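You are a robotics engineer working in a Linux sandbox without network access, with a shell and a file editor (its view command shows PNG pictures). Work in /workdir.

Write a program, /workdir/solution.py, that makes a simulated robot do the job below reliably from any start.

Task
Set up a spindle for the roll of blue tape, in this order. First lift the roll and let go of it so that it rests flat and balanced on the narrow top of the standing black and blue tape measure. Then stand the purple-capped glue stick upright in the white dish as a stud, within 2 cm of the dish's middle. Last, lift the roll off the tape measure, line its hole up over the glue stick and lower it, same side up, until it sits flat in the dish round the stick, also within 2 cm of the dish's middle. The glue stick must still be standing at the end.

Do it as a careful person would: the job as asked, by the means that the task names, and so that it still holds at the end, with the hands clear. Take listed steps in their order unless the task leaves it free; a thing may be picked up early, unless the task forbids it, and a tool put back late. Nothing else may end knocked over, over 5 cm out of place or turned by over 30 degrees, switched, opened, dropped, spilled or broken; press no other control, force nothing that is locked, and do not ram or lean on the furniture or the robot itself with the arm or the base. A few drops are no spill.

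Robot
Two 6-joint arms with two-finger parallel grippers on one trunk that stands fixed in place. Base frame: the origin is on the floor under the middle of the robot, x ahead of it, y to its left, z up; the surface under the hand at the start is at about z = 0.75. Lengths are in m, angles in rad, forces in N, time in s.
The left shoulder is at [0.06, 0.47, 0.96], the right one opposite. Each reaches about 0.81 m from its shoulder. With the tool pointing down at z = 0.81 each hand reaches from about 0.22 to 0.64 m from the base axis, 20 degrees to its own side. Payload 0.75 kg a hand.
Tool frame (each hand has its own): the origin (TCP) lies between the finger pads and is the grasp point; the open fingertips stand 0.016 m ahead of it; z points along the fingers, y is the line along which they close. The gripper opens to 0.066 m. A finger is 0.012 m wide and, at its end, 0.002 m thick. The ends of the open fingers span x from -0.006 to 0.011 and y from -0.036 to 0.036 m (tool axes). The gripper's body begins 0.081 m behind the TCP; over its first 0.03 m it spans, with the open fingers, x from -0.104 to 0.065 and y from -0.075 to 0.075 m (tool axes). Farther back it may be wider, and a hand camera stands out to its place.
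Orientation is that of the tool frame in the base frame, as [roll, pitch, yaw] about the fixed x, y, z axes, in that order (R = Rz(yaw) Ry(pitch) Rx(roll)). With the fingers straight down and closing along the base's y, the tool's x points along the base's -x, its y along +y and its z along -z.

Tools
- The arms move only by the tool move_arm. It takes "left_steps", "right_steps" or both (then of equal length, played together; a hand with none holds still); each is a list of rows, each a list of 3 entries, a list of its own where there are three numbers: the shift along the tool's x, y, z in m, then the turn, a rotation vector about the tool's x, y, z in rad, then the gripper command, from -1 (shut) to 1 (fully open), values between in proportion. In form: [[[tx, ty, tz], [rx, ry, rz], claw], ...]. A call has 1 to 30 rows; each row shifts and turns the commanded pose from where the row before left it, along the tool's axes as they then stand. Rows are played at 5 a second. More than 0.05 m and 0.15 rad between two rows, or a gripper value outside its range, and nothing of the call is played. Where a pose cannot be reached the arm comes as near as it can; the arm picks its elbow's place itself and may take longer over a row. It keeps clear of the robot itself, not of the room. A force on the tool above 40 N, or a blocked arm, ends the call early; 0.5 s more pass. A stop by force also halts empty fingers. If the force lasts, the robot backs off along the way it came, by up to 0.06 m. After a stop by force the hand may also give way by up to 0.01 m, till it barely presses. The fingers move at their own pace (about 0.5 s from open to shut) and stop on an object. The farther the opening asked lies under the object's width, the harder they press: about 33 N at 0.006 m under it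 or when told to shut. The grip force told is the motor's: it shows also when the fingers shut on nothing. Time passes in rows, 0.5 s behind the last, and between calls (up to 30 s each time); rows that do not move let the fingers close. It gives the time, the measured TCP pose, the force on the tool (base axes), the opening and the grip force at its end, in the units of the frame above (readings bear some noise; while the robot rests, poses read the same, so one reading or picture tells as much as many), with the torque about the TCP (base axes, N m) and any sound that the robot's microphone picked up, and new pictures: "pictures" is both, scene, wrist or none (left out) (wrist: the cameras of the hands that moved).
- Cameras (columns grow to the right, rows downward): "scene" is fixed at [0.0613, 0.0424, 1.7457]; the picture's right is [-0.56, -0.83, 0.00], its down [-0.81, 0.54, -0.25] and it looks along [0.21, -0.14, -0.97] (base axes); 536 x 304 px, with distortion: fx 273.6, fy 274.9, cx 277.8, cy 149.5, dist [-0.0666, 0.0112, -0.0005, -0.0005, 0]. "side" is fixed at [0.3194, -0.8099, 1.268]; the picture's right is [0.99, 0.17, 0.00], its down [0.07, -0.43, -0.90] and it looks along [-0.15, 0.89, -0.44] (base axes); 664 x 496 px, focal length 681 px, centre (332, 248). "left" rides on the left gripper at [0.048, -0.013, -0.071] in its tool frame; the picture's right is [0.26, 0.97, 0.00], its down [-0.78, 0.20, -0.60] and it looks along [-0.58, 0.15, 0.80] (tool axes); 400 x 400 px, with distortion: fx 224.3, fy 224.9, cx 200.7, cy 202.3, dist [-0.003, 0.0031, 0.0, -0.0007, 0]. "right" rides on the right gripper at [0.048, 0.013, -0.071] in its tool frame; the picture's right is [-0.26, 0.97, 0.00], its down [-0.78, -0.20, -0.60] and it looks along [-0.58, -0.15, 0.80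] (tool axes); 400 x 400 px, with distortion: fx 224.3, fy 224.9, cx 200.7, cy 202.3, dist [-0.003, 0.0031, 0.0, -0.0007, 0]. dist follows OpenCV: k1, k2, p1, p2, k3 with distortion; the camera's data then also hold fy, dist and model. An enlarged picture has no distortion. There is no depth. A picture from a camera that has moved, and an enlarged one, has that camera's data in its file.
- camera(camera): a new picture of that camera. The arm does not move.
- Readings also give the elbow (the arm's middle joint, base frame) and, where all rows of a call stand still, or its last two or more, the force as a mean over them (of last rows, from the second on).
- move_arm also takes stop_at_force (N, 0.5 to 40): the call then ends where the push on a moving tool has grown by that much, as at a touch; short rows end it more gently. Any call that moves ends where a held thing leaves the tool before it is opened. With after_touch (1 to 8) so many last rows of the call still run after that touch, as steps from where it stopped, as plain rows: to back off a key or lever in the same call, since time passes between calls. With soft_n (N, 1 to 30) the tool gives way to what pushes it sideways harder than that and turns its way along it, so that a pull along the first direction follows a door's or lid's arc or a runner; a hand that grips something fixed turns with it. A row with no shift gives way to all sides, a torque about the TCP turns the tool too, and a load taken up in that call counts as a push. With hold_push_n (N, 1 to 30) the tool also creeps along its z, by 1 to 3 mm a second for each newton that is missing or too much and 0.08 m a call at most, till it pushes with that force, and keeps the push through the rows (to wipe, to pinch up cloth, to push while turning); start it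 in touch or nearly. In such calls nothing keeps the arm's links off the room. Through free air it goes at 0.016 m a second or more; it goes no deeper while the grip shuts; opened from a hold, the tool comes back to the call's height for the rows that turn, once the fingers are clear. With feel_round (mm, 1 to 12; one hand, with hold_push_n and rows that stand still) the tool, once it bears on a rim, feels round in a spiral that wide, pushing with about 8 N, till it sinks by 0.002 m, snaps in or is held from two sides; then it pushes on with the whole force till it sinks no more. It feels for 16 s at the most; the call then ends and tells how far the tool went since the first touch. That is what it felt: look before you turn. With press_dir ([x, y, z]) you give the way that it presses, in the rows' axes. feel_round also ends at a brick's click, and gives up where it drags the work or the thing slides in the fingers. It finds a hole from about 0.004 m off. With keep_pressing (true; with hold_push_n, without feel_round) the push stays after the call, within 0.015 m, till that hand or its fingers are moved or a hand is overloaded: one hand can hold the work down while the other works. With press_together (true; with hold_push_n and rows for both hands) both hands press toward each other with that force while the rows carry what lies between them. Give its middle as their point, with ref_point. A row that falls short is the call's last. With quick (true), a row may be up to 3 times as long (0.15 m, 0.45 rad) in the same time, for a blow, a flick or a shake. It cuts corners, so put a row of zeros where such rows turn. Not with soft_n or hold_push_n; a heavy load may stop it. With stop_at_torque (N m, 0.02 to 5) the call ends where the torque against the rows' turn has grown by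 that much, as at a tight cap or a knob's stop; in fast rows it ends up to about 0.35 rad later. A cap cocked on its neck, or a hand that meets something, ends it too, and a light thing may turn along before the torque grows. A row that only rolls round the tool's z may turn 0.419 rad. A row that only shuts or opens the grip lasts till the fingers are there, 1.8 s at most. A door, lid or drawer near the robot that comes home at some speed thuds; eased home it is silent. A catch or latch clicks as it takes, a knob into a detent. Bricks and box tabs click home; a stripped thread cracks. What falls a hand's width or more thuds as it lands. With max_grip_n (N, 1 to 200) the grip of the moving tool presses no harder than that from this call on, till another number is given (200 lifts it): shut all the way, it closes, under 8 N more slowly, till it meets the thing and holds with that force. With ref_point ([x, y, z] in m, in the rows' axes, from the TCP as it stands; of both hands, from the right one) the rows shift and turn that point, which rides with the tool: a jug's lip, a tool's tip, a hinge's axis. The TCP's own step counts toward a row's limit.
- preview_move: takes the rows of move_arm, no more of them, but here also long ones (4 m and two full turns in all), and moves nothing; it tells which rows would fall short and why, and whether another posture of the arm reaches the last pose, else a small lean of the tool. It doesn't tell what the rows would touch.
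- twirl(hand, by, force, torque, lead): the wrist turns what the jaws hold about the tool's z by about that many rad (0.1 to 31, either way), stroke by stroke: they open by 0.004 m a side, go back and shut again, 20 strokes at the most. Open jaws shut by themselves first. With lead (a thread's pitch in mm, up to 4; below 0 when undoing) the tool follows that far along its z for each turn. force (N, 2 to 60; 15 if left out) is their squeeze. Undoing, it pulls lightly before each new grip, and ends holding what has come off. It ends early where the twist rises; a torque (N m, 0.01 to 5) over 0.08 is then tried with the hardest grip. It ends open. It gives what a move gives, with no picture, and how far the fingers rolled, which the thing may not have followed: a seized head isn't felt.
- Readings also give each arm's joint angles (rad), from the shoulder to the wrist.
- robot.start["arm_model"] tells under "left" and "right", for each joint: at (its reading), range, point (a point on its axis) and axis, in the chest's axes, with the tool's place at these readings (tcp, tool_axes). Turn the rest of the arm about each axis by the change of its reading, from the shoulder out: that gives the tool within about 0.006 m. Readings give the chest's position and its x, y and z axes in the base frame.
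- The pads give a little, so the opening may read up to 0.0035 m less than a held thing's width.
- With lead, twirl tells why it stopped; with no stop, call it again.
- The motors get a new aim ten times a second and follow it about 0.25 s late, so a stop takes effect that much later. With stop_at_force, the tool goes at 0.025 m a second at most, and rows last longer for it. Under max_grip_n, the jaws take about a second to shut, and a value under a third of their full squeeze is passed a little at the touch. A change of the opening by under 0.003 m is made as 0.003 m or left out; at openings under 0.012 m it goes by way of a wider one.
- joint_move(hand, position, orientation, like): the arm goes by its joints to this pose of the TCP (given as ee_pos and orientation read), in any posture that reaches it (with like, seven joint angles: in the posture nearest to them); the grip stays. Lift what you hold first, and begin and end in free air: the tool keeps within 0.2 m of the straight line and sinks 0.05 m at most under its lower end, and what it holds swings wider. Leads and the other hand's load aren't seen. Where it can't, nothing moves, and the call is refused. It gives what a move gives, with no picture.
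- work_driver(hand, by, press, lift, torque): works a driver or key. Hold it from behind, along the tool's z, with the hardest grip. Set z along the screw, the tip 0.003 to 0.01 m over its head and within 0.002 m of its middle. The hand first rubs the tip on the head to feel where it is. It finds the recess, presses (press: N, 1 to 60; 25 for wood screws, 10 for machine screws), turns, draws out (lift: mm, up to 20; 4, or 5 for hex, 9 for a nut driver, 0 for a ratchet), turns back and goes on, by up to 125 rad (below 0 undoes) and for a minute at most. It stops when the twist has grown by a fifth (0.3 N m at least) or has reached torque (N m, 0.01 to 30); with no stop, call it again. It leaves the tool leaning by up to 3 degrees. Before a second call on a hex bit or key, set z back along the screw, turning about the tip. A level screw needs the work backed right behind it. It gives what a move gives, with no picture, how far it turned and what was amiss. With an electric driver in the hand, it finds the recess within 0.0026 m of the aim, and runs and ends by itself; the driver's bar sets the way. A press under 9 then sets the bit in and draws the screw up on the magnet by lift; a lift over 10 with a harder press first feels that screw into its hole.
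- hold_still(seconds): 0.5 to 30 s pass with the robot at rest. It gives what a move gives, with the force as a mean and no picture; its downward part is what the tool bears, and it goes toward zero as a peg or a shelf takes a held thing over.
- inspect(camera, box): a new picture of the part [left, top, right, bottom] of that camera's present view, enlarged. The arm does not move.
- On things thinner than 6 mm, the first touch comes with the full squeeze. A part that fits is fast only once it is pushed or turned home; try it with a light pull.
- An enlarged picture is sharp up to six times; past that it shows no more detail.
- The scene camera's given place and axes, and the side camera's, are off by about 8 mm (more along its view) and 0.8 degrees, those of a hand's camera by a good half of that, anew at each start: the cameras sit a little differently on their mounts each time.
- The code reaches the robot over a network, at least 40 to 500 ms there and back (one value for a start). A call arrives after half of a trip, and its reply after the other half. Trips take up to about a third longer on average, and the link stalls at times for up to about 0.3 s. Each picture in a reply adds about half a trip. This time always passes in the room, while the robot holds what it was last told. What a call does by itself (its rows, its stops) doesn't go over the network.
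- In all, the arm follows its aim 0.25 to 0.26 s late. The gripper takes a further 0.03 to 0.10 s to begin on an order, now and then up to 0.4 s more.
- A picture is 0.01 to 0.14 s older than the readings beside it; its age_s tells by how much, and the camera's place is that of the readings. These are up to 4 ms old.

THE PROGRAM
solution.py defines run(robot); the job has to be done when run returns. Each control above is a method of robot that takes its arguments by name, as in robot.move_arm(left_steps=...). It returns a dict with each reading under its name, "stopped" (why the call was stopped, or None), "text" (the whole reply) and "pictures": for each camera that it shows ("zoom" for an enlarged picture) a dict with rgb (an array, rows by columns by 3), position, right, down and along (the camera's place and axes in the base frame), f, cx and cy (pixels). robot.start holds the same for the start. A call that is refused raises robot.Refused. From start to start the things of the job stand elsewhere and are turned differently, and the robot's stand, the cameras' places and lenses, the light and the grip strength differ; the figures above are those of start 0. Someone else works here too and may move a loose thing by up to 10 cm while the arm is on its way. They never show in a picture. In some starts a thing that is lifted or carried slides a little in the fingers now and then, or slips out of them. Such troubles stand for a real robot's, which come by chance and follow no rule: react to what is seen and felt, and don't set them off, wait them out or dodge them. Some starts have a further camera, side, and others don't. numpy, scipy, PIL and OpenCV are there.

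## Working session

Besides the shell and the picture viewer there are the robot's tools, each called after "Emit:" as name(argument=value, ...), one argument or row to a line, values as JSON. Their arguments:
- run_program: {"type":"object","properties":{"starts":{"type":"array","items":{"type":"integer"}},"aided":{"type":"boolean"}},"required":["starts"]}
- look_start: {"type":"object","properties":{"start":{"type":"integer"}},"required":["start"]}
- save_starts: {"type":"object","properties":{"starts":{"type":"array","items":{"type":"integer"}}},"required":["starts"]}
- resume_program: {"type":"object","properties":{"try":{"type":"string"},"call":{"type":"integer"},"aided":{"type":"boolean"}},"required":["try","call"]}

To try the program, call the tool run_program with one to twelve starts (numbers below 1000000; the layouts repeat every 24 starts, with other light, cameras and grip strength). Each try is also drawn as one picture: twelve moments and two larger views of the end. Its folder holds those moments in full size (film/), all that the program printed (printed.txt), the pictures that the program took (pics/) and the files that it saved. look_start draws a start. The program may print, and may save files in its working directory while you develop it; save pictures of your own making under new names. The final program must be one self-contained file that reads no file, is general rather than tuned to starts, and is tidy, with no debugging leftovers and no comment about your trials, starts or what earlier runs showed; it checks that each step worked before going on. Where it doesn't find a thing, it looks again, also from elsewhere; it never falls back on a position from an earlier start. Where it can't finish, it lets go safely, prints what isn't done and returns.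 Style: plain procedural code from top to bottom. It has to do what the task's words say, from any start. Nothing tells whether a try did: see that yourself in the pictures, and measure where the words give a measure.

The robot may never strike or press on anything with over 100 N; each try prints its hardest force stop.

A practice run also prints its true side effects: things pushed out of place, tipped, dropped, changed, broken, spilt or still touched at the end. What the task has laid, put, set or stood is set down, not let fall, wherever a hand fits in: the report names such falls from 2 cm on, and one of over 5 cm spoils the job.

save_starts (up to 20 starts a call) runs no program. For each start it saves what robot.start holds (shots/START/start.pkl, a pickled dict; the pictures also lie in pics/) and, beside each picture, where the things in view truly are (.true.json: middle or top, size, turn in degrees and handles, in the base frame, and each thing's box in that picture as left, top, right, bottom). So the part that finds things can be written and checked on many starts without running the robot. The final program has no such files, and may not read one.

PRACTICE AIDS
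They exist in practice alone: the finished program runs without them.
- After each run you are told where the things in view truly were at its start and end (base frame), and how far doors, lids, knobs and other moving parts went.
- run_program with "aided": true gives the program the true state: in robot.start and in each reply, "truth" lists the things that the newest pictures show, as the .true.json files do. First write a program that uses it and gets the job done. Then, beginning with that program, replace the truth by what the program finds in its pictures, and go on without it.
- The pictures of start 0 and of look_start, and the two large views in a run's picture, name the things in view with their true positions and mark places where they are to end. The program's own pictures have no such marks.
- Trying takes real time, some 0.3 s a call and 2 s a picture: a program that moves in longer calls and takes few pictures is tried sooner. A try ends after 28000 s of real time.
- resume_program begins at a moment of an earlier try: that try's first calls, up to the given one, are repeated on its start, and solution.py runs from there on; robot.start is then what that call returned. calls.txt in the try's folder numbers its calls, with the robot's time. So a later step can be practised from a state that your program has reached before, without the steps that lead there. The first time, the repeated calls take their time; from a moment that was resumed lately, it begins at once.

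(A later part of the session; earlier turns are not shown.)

```bash
cd /workdir && cat mk.sh && wc -l src/*.py && cat src/a_see.py
```

```text
#!/bin/bash
cd /workdir; if [ "$1" = final ]; then cat src/a_see.py src/b_act.py > solution.py; else cat src/a_see.py src/b_act.py src/dev.py > solution.py; fi
python3 -m pyflakes solution.py 2>/dev/null; python3 -c "import ast;ast.parse(open('solution.py').read())"
  330 src/a_see.py
  666 src/b_act.py
   70 src/dev.py
   15 src/fliptest.py
   20 src/probe.py
   12 src/probe2.py
   29 src/probe3.py
 1142 total
"""Set up a spindle: the roll onto the tape measure, the glue stick into the dish, the roll over the stick.

Things are found by colour and measured by fitting their known outlines to the pictures. The hand cameras
also measure the bend (how far the true hand lies from its readings) and how a thing sits in the fingers.
Poses are 4 x 4 matrices. A belief is (bend, pose of a thing, covariance of the two).
"""
import cv2
import numpy as np
from scipy.ndimage import gaussian_filter1d
from scipy.spatial.distance import cdist
from scipy.spatial.transform import Rotation

ROLL, MEASURE, STICK, DISH = 'roll', 'tape measure', 'glue stick', 'dish'
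TABLE = 0.75
DISH_FLOOR = TABLE + 0.0075
MEASURE_TOP = TABLE + 0.0665
STEPS = ((ROLL, MEASURE), (STICK, DISH), (ROLL, STICK))
HALF_HEIGHT = {ROLL: 0.0095, MEASURE: 0.0347, STICK: 0.0485, DISH: 0.0107}
WIDTH = {ROLL: 0.061, STICK: 0.024}
SHOULDER = {'left': np.array([0.06, 0.47, 0.96]), 'right': np.array([0.06, -0.47, 0.96])}
STICK_ROOM = 0.071  # how far behind the grasp point the stick may reach before it meets the gripper
WRIST = 0.2  # from the wrist's middle to the grasp point
PLATFORM_EDGE = (0.18, 0.832)  # x and z of the edge of the robot's own platform, which the arm keeps clear of
GOOD_FIT = 0.55
UP = np.array([0.0, 0.0, 1.0])
EYE = np.eye(4)
inv, norm = np.linalg.inv, np.linalg.norm


# ---------------------------------------------------------------- geometry

def frame(position=(0, 0, 0), turn=(0, 0, 0)):
    pose = np.zeros(np.shape(turn)[:-1] + (4, 4)) + EYE
    pose[..., :3, :3] = Rotation.from_rotvec(turn).as_matrix()
    pose[..., :3, 3] = position
    return pose


def nudged(pose, change):
    """The pose shifted by change[:3] and turned by change[3:] about its own origin."""
    result = frame(turn=change[..., 3:]) @ pose
    result[..., :3, 3] = pose[:3, 3] + change[..., :3]
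    return result


def raised(pose, height):
    return frame(height * UP) @ pose


def moved_to(pose, place):
    """The pose, slid along the table to the place."""
    return frame((place - pose)[:3, 3] * (1, 1, 0)) @ pose


def carried(pose, points):
    return points @ pose[..., :3, :3].swapaxes(-1, -2) + pose[..., None, :3, 3]


def tilt(pose):
    return np.degrees(np.arccos(np.clip(pose[2, 2], -1, 1)))


def apart(a, b):
    return norm(a[:2, 3] - b[:2, 3])


def grid(*axes):
    return np.stack(np.meshgrid(*axes, indexing='ij'), -1).reshape(-1, len(axes))


def spread(bend=(0, 0), shift=(0, 0, 0), turn=(0, 0, 0)):
    """A belief's covariance from the bend's shift and turn and the thing's shifts and turns (mm and degrees)."""
    deviation = np.r_[np.repeat(bend, 3), shift, turn] * np.tile(np.repeat([0.001, np.pi / 180], 3), 2)
    return np.diag(deviation ** 2 + 1e-12)


# ---------------------------------------------------------------- shapes
# A shape lists convex parts from back to front: (corner points, colour, sign, side). The sign is 1 where the
# colour lies inside the part's outline, -1 where it lies outside, and 0 for a part that only hides others.
# A part with a side shows only from that direction; a part with no colour is left out of the search.

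def lathe(*rings, corners=48):
    """A round body from (radius, height) pairs in mm."""
    angle = np.arange(corners) * 2 * np.pi / corners
    return np.concatenate([np.c_[r * np.cos(angle), r * np.sin(angle), np.full(corners, z)] for r, z in rings]) / 1000


def measure_shape():
    """The tape measure: an arched case, a blue disc on each side, a belt clip and a blue slider on its +x shoulder."""
    angle = np.arange(0, 201, 10)
    radius = np.interp(angle, range(0, 201, 20), [36, 34.7, 35.8, 34.4, 32.7, 31.4, 31.6, 32.8, 33, 32.7, 36.4])
    arch = np.c_[radius * np.cos(np.radians(angle)) - 1.7, radius * np.sin(np.radians(angle))]
    profile = np.r_[arch, [(-35.8, -28.9), (-33.2, -33), (32.6, -33), (35.9, -25.2)]]
    layers = ((0.962, -15.6), (1, -13.4), (1, 13.4), (0.962, 15.6))
    shape = [(np.concatenate([np.insert(size * profile, 1, y, axis=1) for size, y in layers]) / 1000, 'dark', 1, None)]
    for side in (-1, 1):
        disc = carried(frame((-0.0018, 0, 0.0008), (-side * np.pi / 2, 0, 0)), lathe((26.4, 15.6), (25.9, 18.7)))
        shape.append((disc, None, 1, np.array([0, side, 0])))
    shape.append((grid((-11.3, 10.5), (18, 20), (-19.5, 26.5)) / 1000, None, 0, None))
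    oval = 1000 * lathe((1, 0), corners=24)
    oval = np.sign(oval) * abs(oval) ** 0.7
    slider = np.r_[oval * (9.4, 7.2, 0), oval * (8.5, 8, 0) + 2.5 * UP] / 1000
    shoulder = frame((0.0212, 0, 0.0261), (0, 0.63, 0))
    return shape + [(carried(shoulder, slider), 'blue', 1, shoulder[:3, 2])]


def finger(side, gap, *depths):
    """Cross-sections of a finger at these depths behind its tip, in the tool frame."""
    tip = np.array([(6, 0, 16), (-4, 0, 16), (6, 1.6, 16), (-4, 1.6, 16)]) / 1000
    taper = np.array([(8.8, 2.9, -30), (-10.4, 2.9, -30), (5.7, 13.9, -30), (-10.4, 13.9, -30)]) / 30
    return (np.concatenate([tip + taper * depth for depth in depths]) + (0, gap / 2, 0)) * (1, side, 1)


CAP = ((8.9, 48.5), (11.4, 47), (12.4, 45.2), (12.5, 42), (12.4, 10.2))
SHAPES = {
    ROLL: [(lathe((31, -9.5), (31, 9.5)), None, 1, None), (lathe((31, 9.5)), 'blue', 1, None),
           (lathe((20.4, 9.5)), 'blue', -1, None)],
    MEASURE: measure_shape(),
    STICK: [(lathe(*CAP, (12.45, -48.5)), None, 0, None), (lathe(*CAP), 'purple', 1, None)],
    DISH: [(lathe((54.2, 12), (55, 10.7), (53.8, 9.1), (41.8, -5), (35, -12)), 'white', 1, None)],
}
FALLEN_STICK = [(SHAPES[STICK][0][0], 'white', 1, None), SHAPES[STICK][1]]


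def fallen(pose):
    return tilt(pose) > 45


def shape_of(name, pose):
    return FALLEN_STICK if name == STICK and fallen(pose) else SHAPES[name]


def body(name, pose):
    return carried(pose, SHAPES[name][0][0])


# ---------------------------------------------------------------- pictures
# A view is a picture with its camera at base @ bend @ mount, and a mask of the pixels that nothing known hides.

def project(view, points):
    return view['f'] * points[..., :2] / np.maximum(points[..., 2:], 0.005) + (view['cx'] - 0.5, view['cy'] - 0.5)


def sample(image, pixels):
    pixels = pixels.astype(np.float32)
    return cv2.remap(image, pixels[..., 0], pixels[..., 1], cv2.INTER_LINEAR)


def warmth(rgb, colour=None):
    """High on the wooden table, lower on white, black and blue; for purple, low on purple alone."""
    return np.log(rgb + 8) @ ((-1, 2, -1) if colour == 'purple' else (1, 0, -1))


def colour_map(rgb, colour):
    """How well each pixel has the named colour, from 0 to 1."""
    def ramp(value, none, full):
        return np.clip((value - none) / (full - none), 0, 1)

    red, green, blue = np.log(rgb + 8).transpose(2, 0, 1)
    if colour == 'blue':
        return ramp(blue - red, 0, 0.5) * ramp(green - red, -0.15, 0.1)
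    if colour == 'purple':
        return ramp(np.minimum(red, blue) - green, 0.05, 0.3)
    shade = ramp(rgb.mean(2), 35, 90) if colour == 'white' else ramp(rgb.mean(2), 220, 120)
    return ramp(red - blue, 0.8, 0.35) * shade


def camera_pose(picture):
    axes = np.column_stack([picture['right'], picture['down'], picture['along']])
    return frame(picture['position'], Rotation.from_matrix(axes).as_rotvec())


def to_camera(view, bend):
    return inv(view['base'] @ bend @ view['mount'])


def silhouette(view, points):
    hull = cv2.convexHull(np.round(project(view, points)).astype(np.int32))
    return cv2.fillConvexPoly(np.zeros_like(view['free']), hull, 1)


def without(free, mask, margin):
    return free & (1 - cv2.dilate(mask, np.ones((2 * margin + 1,) * 2, np.uint8)))


def cover(view, name, seen):
    """Mark what a thing hides; `seen` is its pose before the camera."""
    mask = silhouette(view, body(name, seen))
    if name == ROLL:
        rims = [silhouette(view, carried(seen, lathe((17, z)))) for z in (-9.5, 9.5)]
        mask &= 1 - (rims[0] & rims[1])
    view['free'] = without(view['free'], mask, 4)


# ---------------------------------------------------------------- finding and measuring

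def faces(seen, points, side):
    """Whether a part that shows from one side only has that side toward the camera."""
    ray = inv(seen)[..., :3, 3] - points.mean(0)
    return side is None or ray @ side > 0.15 * norm(ray, axis=-1)


def likeness(view, shape, seen):
    """For many poses before the camera: how well the parts' colours end at their outlines."""
    angle = np.arange(12) * np.pi / 6
    ways = np.c_[np.cos(angle), np.sin(angle)]
    margin = (0.003 * view['f'] / np.maximum(seen[:, 2, 3], 0.05) + 0.7)[:, None, None] * ways
    total = np.ones(len(seen))
    for points, colour, sign, side in shape:
        if colour:
            image = colour_map(view['rgb'], colour)
            pixels = project(view, carried(seen, points[::1 + len(points) // 40]))
            rim = np.take_along_axis(pixels, (pixels @ ways.T).argmax(1)[..., None], 1)
            contrast = sign * (sample(image, rim - margin) - sample(image, rim + margin))
            shown = (sample(view['free'], rim).T * faces(seen, points, side)).T
            total *= np.maximum(np.where(shown, contrast, 0.3 * (side is not None)).mean(1), 0)
    return total


def candidates(view, bend, shape, rests, spots):
    """The three likeliest poses of a shape that lies in one of the given ways at one of the given spots."""
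    points, colour = shape[-1][:2]
    world = to_camera(view, bend)
    size = norm(points.std(0)) * view['f'] / max(world[2] @ (*spots.mean(0), TABLE, 1), 0.1)
    hint = cv2.GaussianBlur(colour_map(view['rgb'], colour) * view['free'], (0, 0), 0.7 * size)
    poses, scores = [], []
    for rest in rests:
        trial = np.repeat(rest[None], len(spots), 0)
        trial[:, :2, 3] = spots
        trial = trial[sample(hint, project(view, carried(world @ trial, points.mean(0)[None])))[:, 0] > 0.08]
        if len(trial):
            poses.extend(trial)
            scores.extend(likeness(view, shape, world @ trial))
    best = []
    for i in np.argsort(scores)[::-1]:
        if len(best) == 3 or scores[i] < 0.03:
            break
        if all(apart(poses[i], pose) > 0.015 for pose in best):
            best.append(poses[i])
    return best


def outline(view, seen, points, spacing):
    """Evenly spread points on a convex part's outline, with their outward normals in the picture."""
    pixels = project(view, carried(seen, points))
    hull = cv2.convexHull(pixels.astype(np.float32), returnPoints=False)[:, 0]
    hull = np.r_[hull, hull[0]]
    sides = np.diff(pixels[hull], axis=0)
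    length = norm(sides, axis=1) + 1e-9
    way = np.r_[0, np.cumsum(length)]
    spots = np.linspace(0, way[-1], int(np.clip(way[-1] / spacing, 12, 300)), endpoint=False)
    i = np.searchsorted(way, spots, 'right') - 1
    share = ((spots - way[i]) / length[i])[:, None]
    return points[hull[i]] * (1 - share) + points[hull[i + 1]] * share, sides[i, ::-1] * (1, -1) / length[i, None]


def edge_offsets(view, pixels, normals, reach, colour, sign):
    """How far along each normal the clearest step from cool to warm lies; nan where there is none."""
    steps = np.arange(-reach - 4, reach + 4.01, 0.5)
    lines = pixels[:, None] + normals[:, None] * steps[:, None]
    colours = sample(view['rgb'], lines)
    slope = 2 * norm(gaussian_filter1d(colours, 2, axis=1, order=1), axis=2)
    warming = 2 * sign * gaussian_filter1d(warmth(colours, colour), 2.5, axis=1, order=1)
    score = (np.sqrt(slope) * warming * sample(view['free'], lines) / (1 + (steps / reach) ** 2))[:, 8:-8]
    rows = np.arange(len(pixels))
    near = score.argmax(1)[:, None] + np.arange(3, 14)
    best = near[rows, slope[rows[:, None], near].argmax(1)]
    before, peak, after = (slope[rows, best + i] for i in (-1, 0, 1))
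    offset = steps[best] + 0.25 * (before - after) / np.minimum(before - 2 * peak + after, -1e-6)
    return np.where((score.max(1) > 0.02) & (peak >= np.maximum(before, after)), offset, np.nan)


def match_outlines(view, shape, seen, reach, spacing):
    """The visible outline points of a shape, their normals, and the pixels of the edges found for them."""
    free, matches = view['free'], [np.zeros((0, 7))]
    core = silhouette(view, carried(seen, shape[0][0]))
    for points, colour, sign, side in reversed(shape):
        if sign:
            shown = free if faces(seen, points, side) else without(free, core, 1)
            spots, normals = outline(view, seen, points, spacing)
            pixels = project(view, carried(seen, spots))
            edges = pixels + normals * edge_offsets(view, pixels, normals, reach, colour, sign)[:, None]
            matches.append(np.c_[spots, normals, edges][sample(shown, pixels[None])[0] > 0])
        free = without(free, silhouette(view, carried(seen, points)), 2)
    return np.split(np.concatenate(matches), [3, 5], axis=1)


def fit(view, shape, belief, least=35, anywhere=False):
    """Update a belief from a picture; with `anywhere`, its place on the table is a mere first guess. Also gives
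    the share of the visible outline points that lie on edges, counted out of no fewer than `least`."""
    bend, pose, covariance = belief
    prior = inv(covariance + spread(shift=(100 * anywhere, 100 * anywhere, 0)))

    def seen(change):
        return to_camera(view, nudged(bend, change[..., :6])) @ nudged(pose, change[..., 6:])

    def refine(change, reach):
        mm = 0.001 * view['f'] / max(seen(change)[2, 3], 0.05)
        for width in np.maximum(reach * mm * np.array([1, 0.8, 0.5, 0.3, 0.2, 0.1]), 3):
            spots, normals, edges = match_outlines(view, shape, seen(change), width, 1.5 * mm)
            visible, found = len(spots), ~np.isnan(edges[:, 0])
            if found.sum() < 12:
                return belief, 0.0
            for _ in range(3):
                trials = seen(change + 1e-6 * np.eye(13, 12, -1))
                misses = ((project(view, carried(trials, spots)) - edges) * normals).sum(2)[:, found]
                miss, slopes = misses[0], (misses[1:] - misses[0]) / 1e-6
                weight = 1 / (1 + (4 * miss / width) ** 2) / (mm + 1) ** 2
                information = slopes * weight @ slopes.T + prior
                change = change - np.linalg.solve(information, slopes @ (weight * miss) + prior @ change)
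        share = (abs(miss) < 0.3 * mm + 0.5).sum() / max(visible, least)
        return (nudged(bend, change[:6]), nudged(pose, change[6:]), inv(information)), share

    guesses = np.random.default_rng(0).normal(size=(4000, 12)) @ np.linalg.cholesky(covariance).T
    likeliest = guesses[likeness(view, shape, seen(guesses)).argmax()]
    results = [refine(np.zeros(12), 1.5), refine(np.zeros(12), 6), refine(likeliest, 3)]
    return max(results, key=lambda result: result[1])


def tooth(view, belief):
    """The tape's loose end is a saw tooth on the roll's outline. Gives the way it points, 1 or -1; 0 if unclear."""
    seen = to_camera(view, belief[0]) @ belief[1]
    mm = 0.001 * view['f'] / seen[2, 3]
    spots, normals = outline(view, seen, SHAPES[ROLL][0][0], 0.7 * mm)
    heights = edge_offsets(view, project(view, carried(seen, spots)), normals, 2 * mm, 'blue', 1) / mm
    pattern = np.r_[np.zeros(6), np.exp(-np.arange(20) / 3.5)]
    pieces = np.array([np.roll(heights, -i)[:len(pattern)] for i in range(len(heights))])
    pieces = np.nan_to_num(pieces - pieces.mean(1, keepdims=True))
    pieces /= np.hypot(norm(pieces, axis=1, keepdims=True), 0.2) * norm(pattern - pattern.mean())
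    return int((pieces @ pattern).max() > 0.78) - int((pieces @ pattern[::-1]).max() > 0.78)
```

```bash
cd /workdir && sed -n 1,420p src/b_act.py
```

```text
# ---------------------------------------------------------------- moving
# The arm lags behind its commands, so every move is reckoned from the latest reading.

def tool(w, hand):
    reading = w['reading']
    return frame(reading[f'{hand}_ee_pos'], Rotation.from_euler('xyz', reading[f'{hand}_orientation']).as_rotvec())


def holding(w, hand):
    return w['held'] is not None and w['hand'] == hand


def feel_grasp(w, hand):
    name = w['held']
    if holding(w, hand) and abs(w['reading'][f'{hand}_finger_gap'] - WIDTH[name]) > 0.008:
        w['held'] = None
        raise RuntimeError(f'the {name} is not in the fingers')


def move(w, hand, goal, pace=0.025):
    """Command the difference between the goal and the reading. Gives what is still left of it."""
    now = tool(w, hand)
    shift = goal[:3, 3] - now[:3, 3]
    turn = Rotation.from_matrix(now[:3, :3].T @ goal[:3, :3]).as_rotvec()
    count = min(30, 1 + int(max(norm(shift) / pace, norm(turn) / 0.1)))
    rows = [[(shift @ (now @ frame(turn=turn * i / count))[:3, :3] / count).tolist(), (turn / count).tolist(),
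             w['claw'][hand]] for i in range(count)]
    w['reading'] = w['robot'].move_arm(**{f'{hand}_steps': rows})
    feel_grasp(w, hand)
    return goal[:3, 3] - tool(w, hand)[:3, 3]


def creep(w, hand, goal, drop, pull):
    """One step down that also takes up a share of the sideways miss, the outward part of it by the wrist alone.
    False if it meets more than the joints' friction, which is learnt from the steps that go freely."""
    now = tool(w, hand)
    miss = pull * (goal - now)[:3, 3] * (1, 1, 0)
    swing = np.cross(outward(hand, now), UP) * (miss @ outward(hand, now)) / WRIST
    short = -move(w, hand, nudged(now, np.r_[miss - drop * UP, swing]), pace=0.006)[2]
    push = w['reading'][f'{hand}_wrist_force'][2]
    if drop > 0.003 and short < 0.25 * drop:
        w['friction'].append(push)
    return push < max(np.percentile(w['friction'], 75), w['friction'][-1]) + 3.5


def height_over(w, hand, goal):
    return tool(w, hand)[2, 3] - goal[2, 3]


def set_claw(w, hand, claw, squeeze=200):
    w['claw'][hand] = claw
    w['reading'] = w['robot'].move_arm(**{f'{hand}_steps': [[[0, 0, 0], [0, 0, 0], claw]] * 3}, max_grip_n=squeeze)
    return w['reading'][f'{hand}_finger_gap']


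def let_go(w, hand):
    """Ease the grip before opening, or the pads flick the thing away as they spring back."""
    w['held'] = None
    for claw, squeeze in ((-1, 12), (-1, 4), (1, 4)):
        set_claw(w, hand, claw, squeeze)


def safe_level(w, hand, pose):
    """The pose, raised if need be so that the hand and its load clear everything on the table."""
    points = np.r_[HAND, body(w['held'], w['grasp'])] if holding(w, hand) else HAND
    return raised(pose, max(0, TABLE + 0.125 - carried(pose, points)[:, 2].min()))


def rise(w, hand):
    """Go straight up to the safe level. Till the friction of shoulder and elbow has turned round, the wrist alone
    follows and swings the hand inward, so the first steps are short and aim outward."""
    start = tool(w, hand)
    height, stuck = safe_level(w, hand, start)[2, 3] - start[2, 3], 1.0
    for _ in range(45):
        risen = height_over(w, hand, start)
        if risen > height - 0.008:
            return
        step = 0.0025 if risen < 0.017 < height - 0.008 else min(0.02, height - risen)
        creep(w, hand, frame(0.5 * step * stuck * outward(hand, start)) @ start, -step, pull=0.8)
        stuck = np.clip(1 - (height_over(w, hand, start) - risen) / step, 0, 1)
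    raise RuntimeError(f'the {hand} arm does not rise')


def outward(hand, pose):
    return frame(turn=bearing(hand, pose) * UP)[:3, 0]


def bearing(hand, pose):
    """The direction from a hand's shoulder to a pose."""
    return np.arctan2(*(pose[:2, 3] - SHOULDER[hand][:2])[::-1])


def twist(hand, pose):
    """How far a tool pose is turned on the wrist."""
    return np.angle(complex(pose[1, 1], -pose[0, 1]) / np.exp(1j * bearing(hand, pose)))


def wrist(pose):
    return pose[:3, 3] - WRIST * pose[:3, 2]


def within_reach(hand, pose):
    """The pose, drawn toward the shoulder if need be."""
    arm = wrist(pose) - SHOULDER[hand]
    beyond = max(0, 1 - np.sqrt(0.6 ** 2 - arm[2] ** 2) / norm(arm[:2]))
    return frame(-beyond * arm * (1, 1, 0)) @ pose


def travel(w, hand, goal):
    """Go to a pose at or above the safe level; a long turn goes by way of the straight wrist."""
    rise(w, hand)
    now, way = tool(w, hand), [goal]
    if abs(twist(hand, goal) - twist(hand, now)) > 1.8:
        way = [nudged(pose, np.r_[0, 0, 0, -twist(hand, pose) * UP]) for pose in (now, goal)] + way
    for pose in way:
        pose = within_reach(hand, safe_level(w, hand, pose))
        for _ in range(4):
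            if norm(move(w, hand, pose)) < 0.02:
                break
        else:
            raise RuntimeError(f'the {hand} arm does not get where it should')


def park_others(w, busy=None):
    for hand, shoulder in SHOULDER.items():
        goal = frame((0.3, 0.5 * np.sign(shoulder[1]), 1.03), (0, np.pi, 0))
        if hand != busy and norm(tool(w, hand)[:3, 3] - goal[:3, 3]) > 0.04:
            travel(w, hand, goal)


# ---------------------------------------------------------------- looking

def snap(w, camera, points=None, margin=0.015):
    """A view without distortion: all that the camera sees, or enlarged round the given points."""
    lens = w['robot'].start['pictures'][camera]
    on_hand = camera in SHOULDER
    view = dict(lens, base=tool(w, camera) if on_hand else camera_pose(lens), mount=w['mount'].get(camera, EYE))
    whole = np.array(lens['rgb'].shape[1::-1])
    middle = half = whole / 2
    if points is not None:
        points = carried(to_camera(view, w['bend'].get(camera, EYE)), points)
        pixels = project(view, points)
        size = np.ptp(pixels, axis=0) / 2 + margin * lens['f'] / max(points[:, 2].mean(), 0.01)
        half = half * np.clip((size / half).max(), 1 / 6, 1)
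        middle = np.clip((pixels.min(0) + pixels.max(0)) / 2, half, whole - half)
    box = np.round(np.r_[middle - half, middle + half]).astype(int).tolist()
    picture = w['robot'].inspect(camera=camera, box=box)['pictures']['zoom']
    rgb = picture['rgb'].astype(np.float32)
    view.update(picture, rgb=rgb, free=np.pad(np.ones_like(rgb[2:-2, 2:-2, 0], np.uint8), 2))
    if on_hand:
        view['base'] = camera_pose(picture) @ inv(w['given mount'][camera])
        for side in (-1, 1):
            points = carried(inv(view['mount']), finger(side, w['reading'][f'{camera}_finger_gap'], 0, 0.06))
            view['free'] = without(view['free'], silhouette(view, points), 4)
    return view


def look(w, camera, points=None, margin=0.015):
    """Like snap, with what the hand's load hides marked too."""
    view = snap(w, camera, points, margin)
    if holding(w, camera):
        cover(view, w['held'], inv(view['mount']) @ w['grasp'])
    return view


def look_out(w, hand, across):
    """Hold a hand camera over the table, this far to the hand's own side."""
    park_others(w, hand)
    travel(w, hand, frame((0.28, across * np.sign(SHOULDER[hand][1]), 1.03), (0, np.pi + 0.25, 0)))


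def calibrate(w, hand):
    """Find the hand camera's true place on the hand from the fingertips, seen against the bare table."""
    best, best_share = None, 0.7
    for across, claw in grid((0.3, 0.2, 0.4, 0.1), (1, 0.2)).tolist():
        look_out(w, hand, across)
        gap = set_claw(w, hand, claw)
        shape = [(finger(side, gap, 0, 0.02), 'dark', 1, None) for side in (-1, 1)]
        shape += [(finger(side, gap, 0.018, 0.05), None, 0, None) for side in (-1, 1)]
        view = snap(w, hand, carried(tool(w, hand), np.r_[shape[0][0], shape[1][0]]), 0.008)
        view.update(base=EYE, free=np.ones_like(view['free']))
        belief, share = fit(view, shape, (EYE, EYE, spread(shift=(10, 10, 10), turn=(2, 2, 2))))
        if share > best_share:
            best, best_share = belief, share
        if share > 0.88:
            break
    if not best:
        raise RuntimeError(f'the {hand} fingertips cannot be made out')
    w['mount'][hand], w['bend'][hand] = inv(best[1]) @ w['given mount'][hand], EYE
    set_claw(w, hand, 1)


def resting_poses(name):
    """The ways in which a thing may lie, in groups that differ only by a turn about the vertical."""
    turns = [frame(turn=turn * UP) for turn in np.arange(0, 2 * np.pi, 0.3)]
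    upright = frame((TABLE + HALF_HEIGHT[name]) * UP)
    if name == MEASURE:
        return [turns @ upright]
    if name == STICK:
        return [[upright], turns @ frame((TABLE + WIDTH[name] / 2) * UP, (0, np.pi / 2, 0))]
    return [[upright], [raised(upright, MEASURE_TOP - TABLE)]] if name == ROLL else [[upright]]


def first_belief(w, camera, name, pose):
    """A belief from a rough pose. Round things tell nothing of the bend about the vertical, so it stays in doubt."""
    bend = w['bend'].get(camera, EYE)
    if name in WIDTH and DISH in w['pose'] and apart(pose, w['pose'][DISH]) < 0.045 and pose[2, 3] < MEASURE_TOP:
        pose = raised(pose, DISH_FLOOR - TABLE)
    lean = 2 if pose[2, 3] > MEASURE_TOP else 0.3
    doubt = (8, 0) if camera not in SHOULDER else (8, 2.5) if bend is EYE else (6, 1.5)
    covariance = spread(doubt, (10, 10, 0.5), (lean, lean, 10 if name == MEASURE or fallen(pose) else 0))
    if camera in SHOULDER:
        covariance[3:6, 3:6] += np.outer(*[0.05 * tool(w, camera)[2, :3]] * 2)
    return bend, pose, covariance


def search(w, camera, view, name, spots):
    """Look for a thing in a view and check the candidates in enlarged ones. Gives a belief, or None."""
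    bend, best, best_share = w['bend'].get(camera, EYE), None, GOOD_FIT - 0.04
    for rests in resting_poses(name):
        shape = shape_of(name, rests[0])
        for rough in candidates(view, bend, shape, rests, spots) if best_share < 0.85 else ():
            close = look(w, camera, body(name, rough), 0.03)
            near = rough[:2, 3] + grid(*[np.arange(-0.04, 0.041, 0.003)] * 2)
            for pose in candidates(close, bend, shape, rests, near):
                belief, share = fit(close, shape, first_belief(w, camera, name, pose), anywhere=True)
                if share > best_share + 0.04:
                    best, best_share = belief, share
            if best_share > 0.7:
                break
    if best:
        w['pose'][name] = best[1]
    return best


def survey(w):
    """Find all things that lie on the table: from the fixed cameras, and what these miss from the hands."""
    spots = grid(np.arange(0.15, 0.65, 0.005), np.arange(-0.65, 0.65, 0.005))
    names = [name for name in (DISH, STICK, ROLL, MEASURE) if name != w['held']]
    missing = list(names)
    lookouts = [(camera, None) for camera in ('scene', 'side') if camera in w['robot'].start['pictures']]
    for camera, across in lookouts + [(hand, across) for across in (0.1, 0.35) for hand in SHOULDER]:
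        if across:
            look_out(w, camera, across)
        else:
            park_others(w)
        view = look(w, camera)
        if camera == 'scene':
            w['overview'] = view
        for name in names:
            if name == MEASURE and name in w['pose'] and ROLL in names and w['pose'][ROLL][2, 3] > MEASURE_TOP:
                w['pose'][name] = moved_to(w['pose'][name], w['pose'][ROLL])
            elif not search(w, camera, view, name, spots):
                continue
            missing = [other for other in missing if other != name]
            if name == ROLL:
                cover(view, name, to_camera(view, w['bend'].get(camera, EYE)) @ w['pose'][name])
        if not missing:
            return
    raise RuntimeError(f'the {missing[0]} is not to be found')


def locate(w, hand, name):
    """Find a thing near its last known place with the hand camera. Gives a belief, or None."""
    spots = w['pose'][name][:2, 3] + grid(*[np.arange(-0.14, 0.14, 0.004)] * 2)
    belief = search(w, hand, look(w, hand), name, spots)
    if belief:
        w['bend'][hand], w['looked from'] = belief[0], tool(w, hand)
    return belief


def follow(w, hand, name, belief, margin=0.015):
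    """Update a belief from where the hand is now. Also gives whether the picture showed the thing. A close fit is
    asked for where only the play in the joints could explain its place."""
    bend, pose, covariance = belief
    way = norm(tool(w, hand)[:3, 3] - w['looked from'][:3, 3])
    covariance = covariance + spread((0.5 + 10 * way, 0.15 + 3 * way))
    view = look(w, hand, body(name, pose), margin)
    for play, least, enough in (((0, 0), 18, GOOD_FIT), ((5, 1.5), 35, 0.75)):
        better, share = fit(view, shape_of(name, pose), (bend, pose, covariance + spread(play)), least)
        if share > enough:
            bend, pose, covariance = better
            break
    w['bend'][hand], w['pose'][name], w['looked from'] = bend, pose, tool(w, hand)
    return (bend, pose, covariance), share > enough


def viewpoint(w, hand, pose, point, spot):
    """The tool pose, shifted so that its camera sees the point at this spot of its picture."""
    camera = pose @ w['bend'][hand] @ w['mount'][hand]
    ray = camera[:3, :3] @ (*spot, 1)
    return frame(point - camera[:3, 3] - ray * (point[2] - camera[2, 3]) / ray[2]) @ pose


def read_winding(w, hand):
    """Which way round the tape runs on the roll, and so which side is up: 1 or -1, or 0 if no view is clear."""
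    votes = 0
    for turn in (0, 0.7, 1.5, -0.7, -1.5):
        pose = w['pose'][ROLL]
        above = raised(tool_for(pose, bearing(hand, pose) + turn, planned_grasp(ROLL, 0)), 0.125)
        travel(w, hand, viewpoint(w, hand, above, pose[:3, 3], (0, -0.55)))
        if belief := locate(w, hand, ROLL):
            votes += tooth(look(w, hand, body(ROLL, belief[1])), belief)
        _p(f'>> votes {votes}')
        if abs(votes) == 2:
            break
    return np.sign(votes)


def check_grasp(w, hand):
    """Measure how the held thing sits in the fingers. False if the picture does not show it clearly."""
    name = w['held']
    view = snap(w, hand, body(name, tool(w, hand) @ w['bend'][hand] @ w['grasp']), 0.01)
    belief, share = fit(dict(view, base=EYE), SHAPES[name], (EYE, w['grasp'], spread(shift=(4, 0.5, 4), turn=(1, 8, 0))))
    if share > GOOD_FIT:
        w['grasp'] = belief[1]
    return share > GOOD_FIT


def confirm(w, hand, names, place):
    """Measure the things that should now stand one round the other at this place."""
    poses = {name: moved_to(w['pose'][name], place) for name in names}
    view = snap(w, hand, np.concatenate([body(name, pose) for name, pose in poses.items()]))
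    for name, pose in poses.items():
        belief, share = fit(view, SHAPES[name], (w['bend'][hand], pose, spread((1, 0.3), (6, 6, 3), (4, 4, 0))))
        if share < GOOD_FIT:
            raise RuntimeError(f'the {name} is not where it should be')
        w['pose'][name] = belief[1]
        cover(view, name, to_camera(view, belief[0]) @ belief[1])


# ---------------------------------------------------------------- planning

HAND = np.concatenate([finger(side, 0.066, *np.arange(0, 0.09, 0.01)) for side in (-1, 1)] + [
    grid(np.linspace(-0.104, 0.065, 12), np.linspace(-0.075, 0.075, 11), [-0.081]),
    grid([0.03, 0.05, 0.07], np.linspace(-0.035, 0.035, 5), [-0.06])])


def planned_grasp(name, lean):
    """How a thing is to sit in the fingers so that they lean outward by `lean` when it is upright."""
    along = 0.015 if lean > np.pi / 4 else 0
    return frame((0.001, 0, 0.01), (0, np.pi + lean, 0)) @ frame(-along * UP)


def tool_for(place, heading, grasp):
    """The tool pose that holds a thing with its middle at the place and its axis along the place's."""
    pose = frame(turn=heading * UP) @ frame(turn=(0, np.pi, 0))
    axis = pose[:3, :3] @ grasp[:3, 2]
    turn = np.cross(axis, place[:3, 2])
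    pose = frame(turn=turn * np.arctan2(norm(turn), axis @ place[:3, 2]) / max(norm(turn), 1e-9)) @ pose
    pose[:3, 3] = place[:3, 3] - pose[:3, :3] @ grasp[:3, 3]
    return pose


def best_heading(w, hand, name, grasp, place):
    """The cost and the heading of the easiest way for a hand to hold a thing at this place."""
    others = [body(other, pose)[::2] for other, pose in w['pose'].items()
              if other not in (name, w['held']) and apart(pose, place) > 0.025]
    obstacles = np.concatenate(others + [[(0, 0, 0)]])
    headings = bearing(hand, place) + np.radians(np.arange(-90, 91, 10))
    options = []
    for heading in [np.arctan2(place[1, 2], place[0, 2])] if fallen(place) else headings:
        pose = tool_for(place, heading, grasp)
        stretch = [norm(wrist(pose) + height * UP - SHOULDER[hand]) for height in (0, TABLE + 0.19 - pose[2, 3])]
        strain = np.interp(stretch, (0, 0.2, 0.22, 0.55, 0.58, 2), (40, 1, 0, 0, 0.9, 300)).max()
        points = carried(pose, HAND)
        room = np.maximum(cdist(points[:, :2], obstacles[:, :2]), points[:, 2:] - obstacles[:, 2]).min()
        off_platform = (points[:, ::2] - PLATFORM_EDGE).max(1).min()
        crowding = 150 * max(0, 0.02 - room) + 300 * max(0, 0.008 - off_platform)
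        options.append((abs(twist(hand, pose)) + strain + crowding, heading))
    return min(options)


def best_plan(w, name, target):
    """The cost, hand and grasp for carrying a thing to the target in one go."""
    options = []
    leans = (60, 65, 70) if fallen(w['pose'][name]) else (25,) if name in w['overturned'] else range(0, 26, 5)
    for hand in SHOULDER:
        for lean in np.radians(leans):
            grasp = planned_grasp(name, lean)
            cost = sum(best_heading(w, hand, name, grasp, place)[0] for place in (w['pose'][name], target))
            options.append((cost + 2 * lean, hand, grasp))
    return min(options, key=lambda option: option[0])


def relay_spot(w, name):
    """A bare place on the table that both hands reach."""
    view = w['overview']
    spots = grid(np.arange(0.27, 0.45, 0.02), np.arange(-0.12, 0.13, 0.02), [TABLE])
    patch = lathe(*[(radius, 0) for radius in range(5, 56, 5)])
    wood = sample(warmth(view['rgb']), project(view, carried(to_camera(view, EYE), spots[:, None] + patch)))
    clutter = np.median(wood) - np.percentile(wood, 1, axis=1)
    room = cdist(spots[:, :2], [pose[:2, 3] for other, pose in w['pose'].items() if other != name]).min(1)
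    stretch = cdist(spots[:, :2], [shoulder[:2] for shoulder in SHOULDER.values()]).max(1)
    cost = 3 * np.maximum(clutter, 0.3) + 20 * np.maximum(0.15 - room, 0) + 10 * np.maximum(stretch - 0.54, 0)
    return frame(spots[cost.argmin()] + HALF_HEIGHT[name] * UP)


def seat(w, name, base):
    """Where a thing is to rest on its base. The roll lies level a little toward the tape measure's slider."""
    pose = w['pose'][base]
    if base == MEASURE:
        return frame((*pose[:2, 3] + 0.0017 * pose[:2, 0], MEASURE_TOP + HALF_HEIGHT[name]))
    return frame((*pose[:2, 3], DISH_FLOOR + HALF_HEIGHT[name]))


def in_place(w, name, base, slack):
    pose, place = w['pose'][name], seat(w, name, base)
    return w['held'] != name and apart(pose, place) < slack and abs(pose - place)[2, 3] < 0.011 and tilt(pose) < 8


def progress(w):
    """How many of the steps the survey bears out."""
    if not in_place(w, STICK, DISH, 0.04):
        return int(in_place(w, ROLL, MEASURE, 0.04))
    return 2 + in_place(w, ROLL, STICK, 0.04)
```

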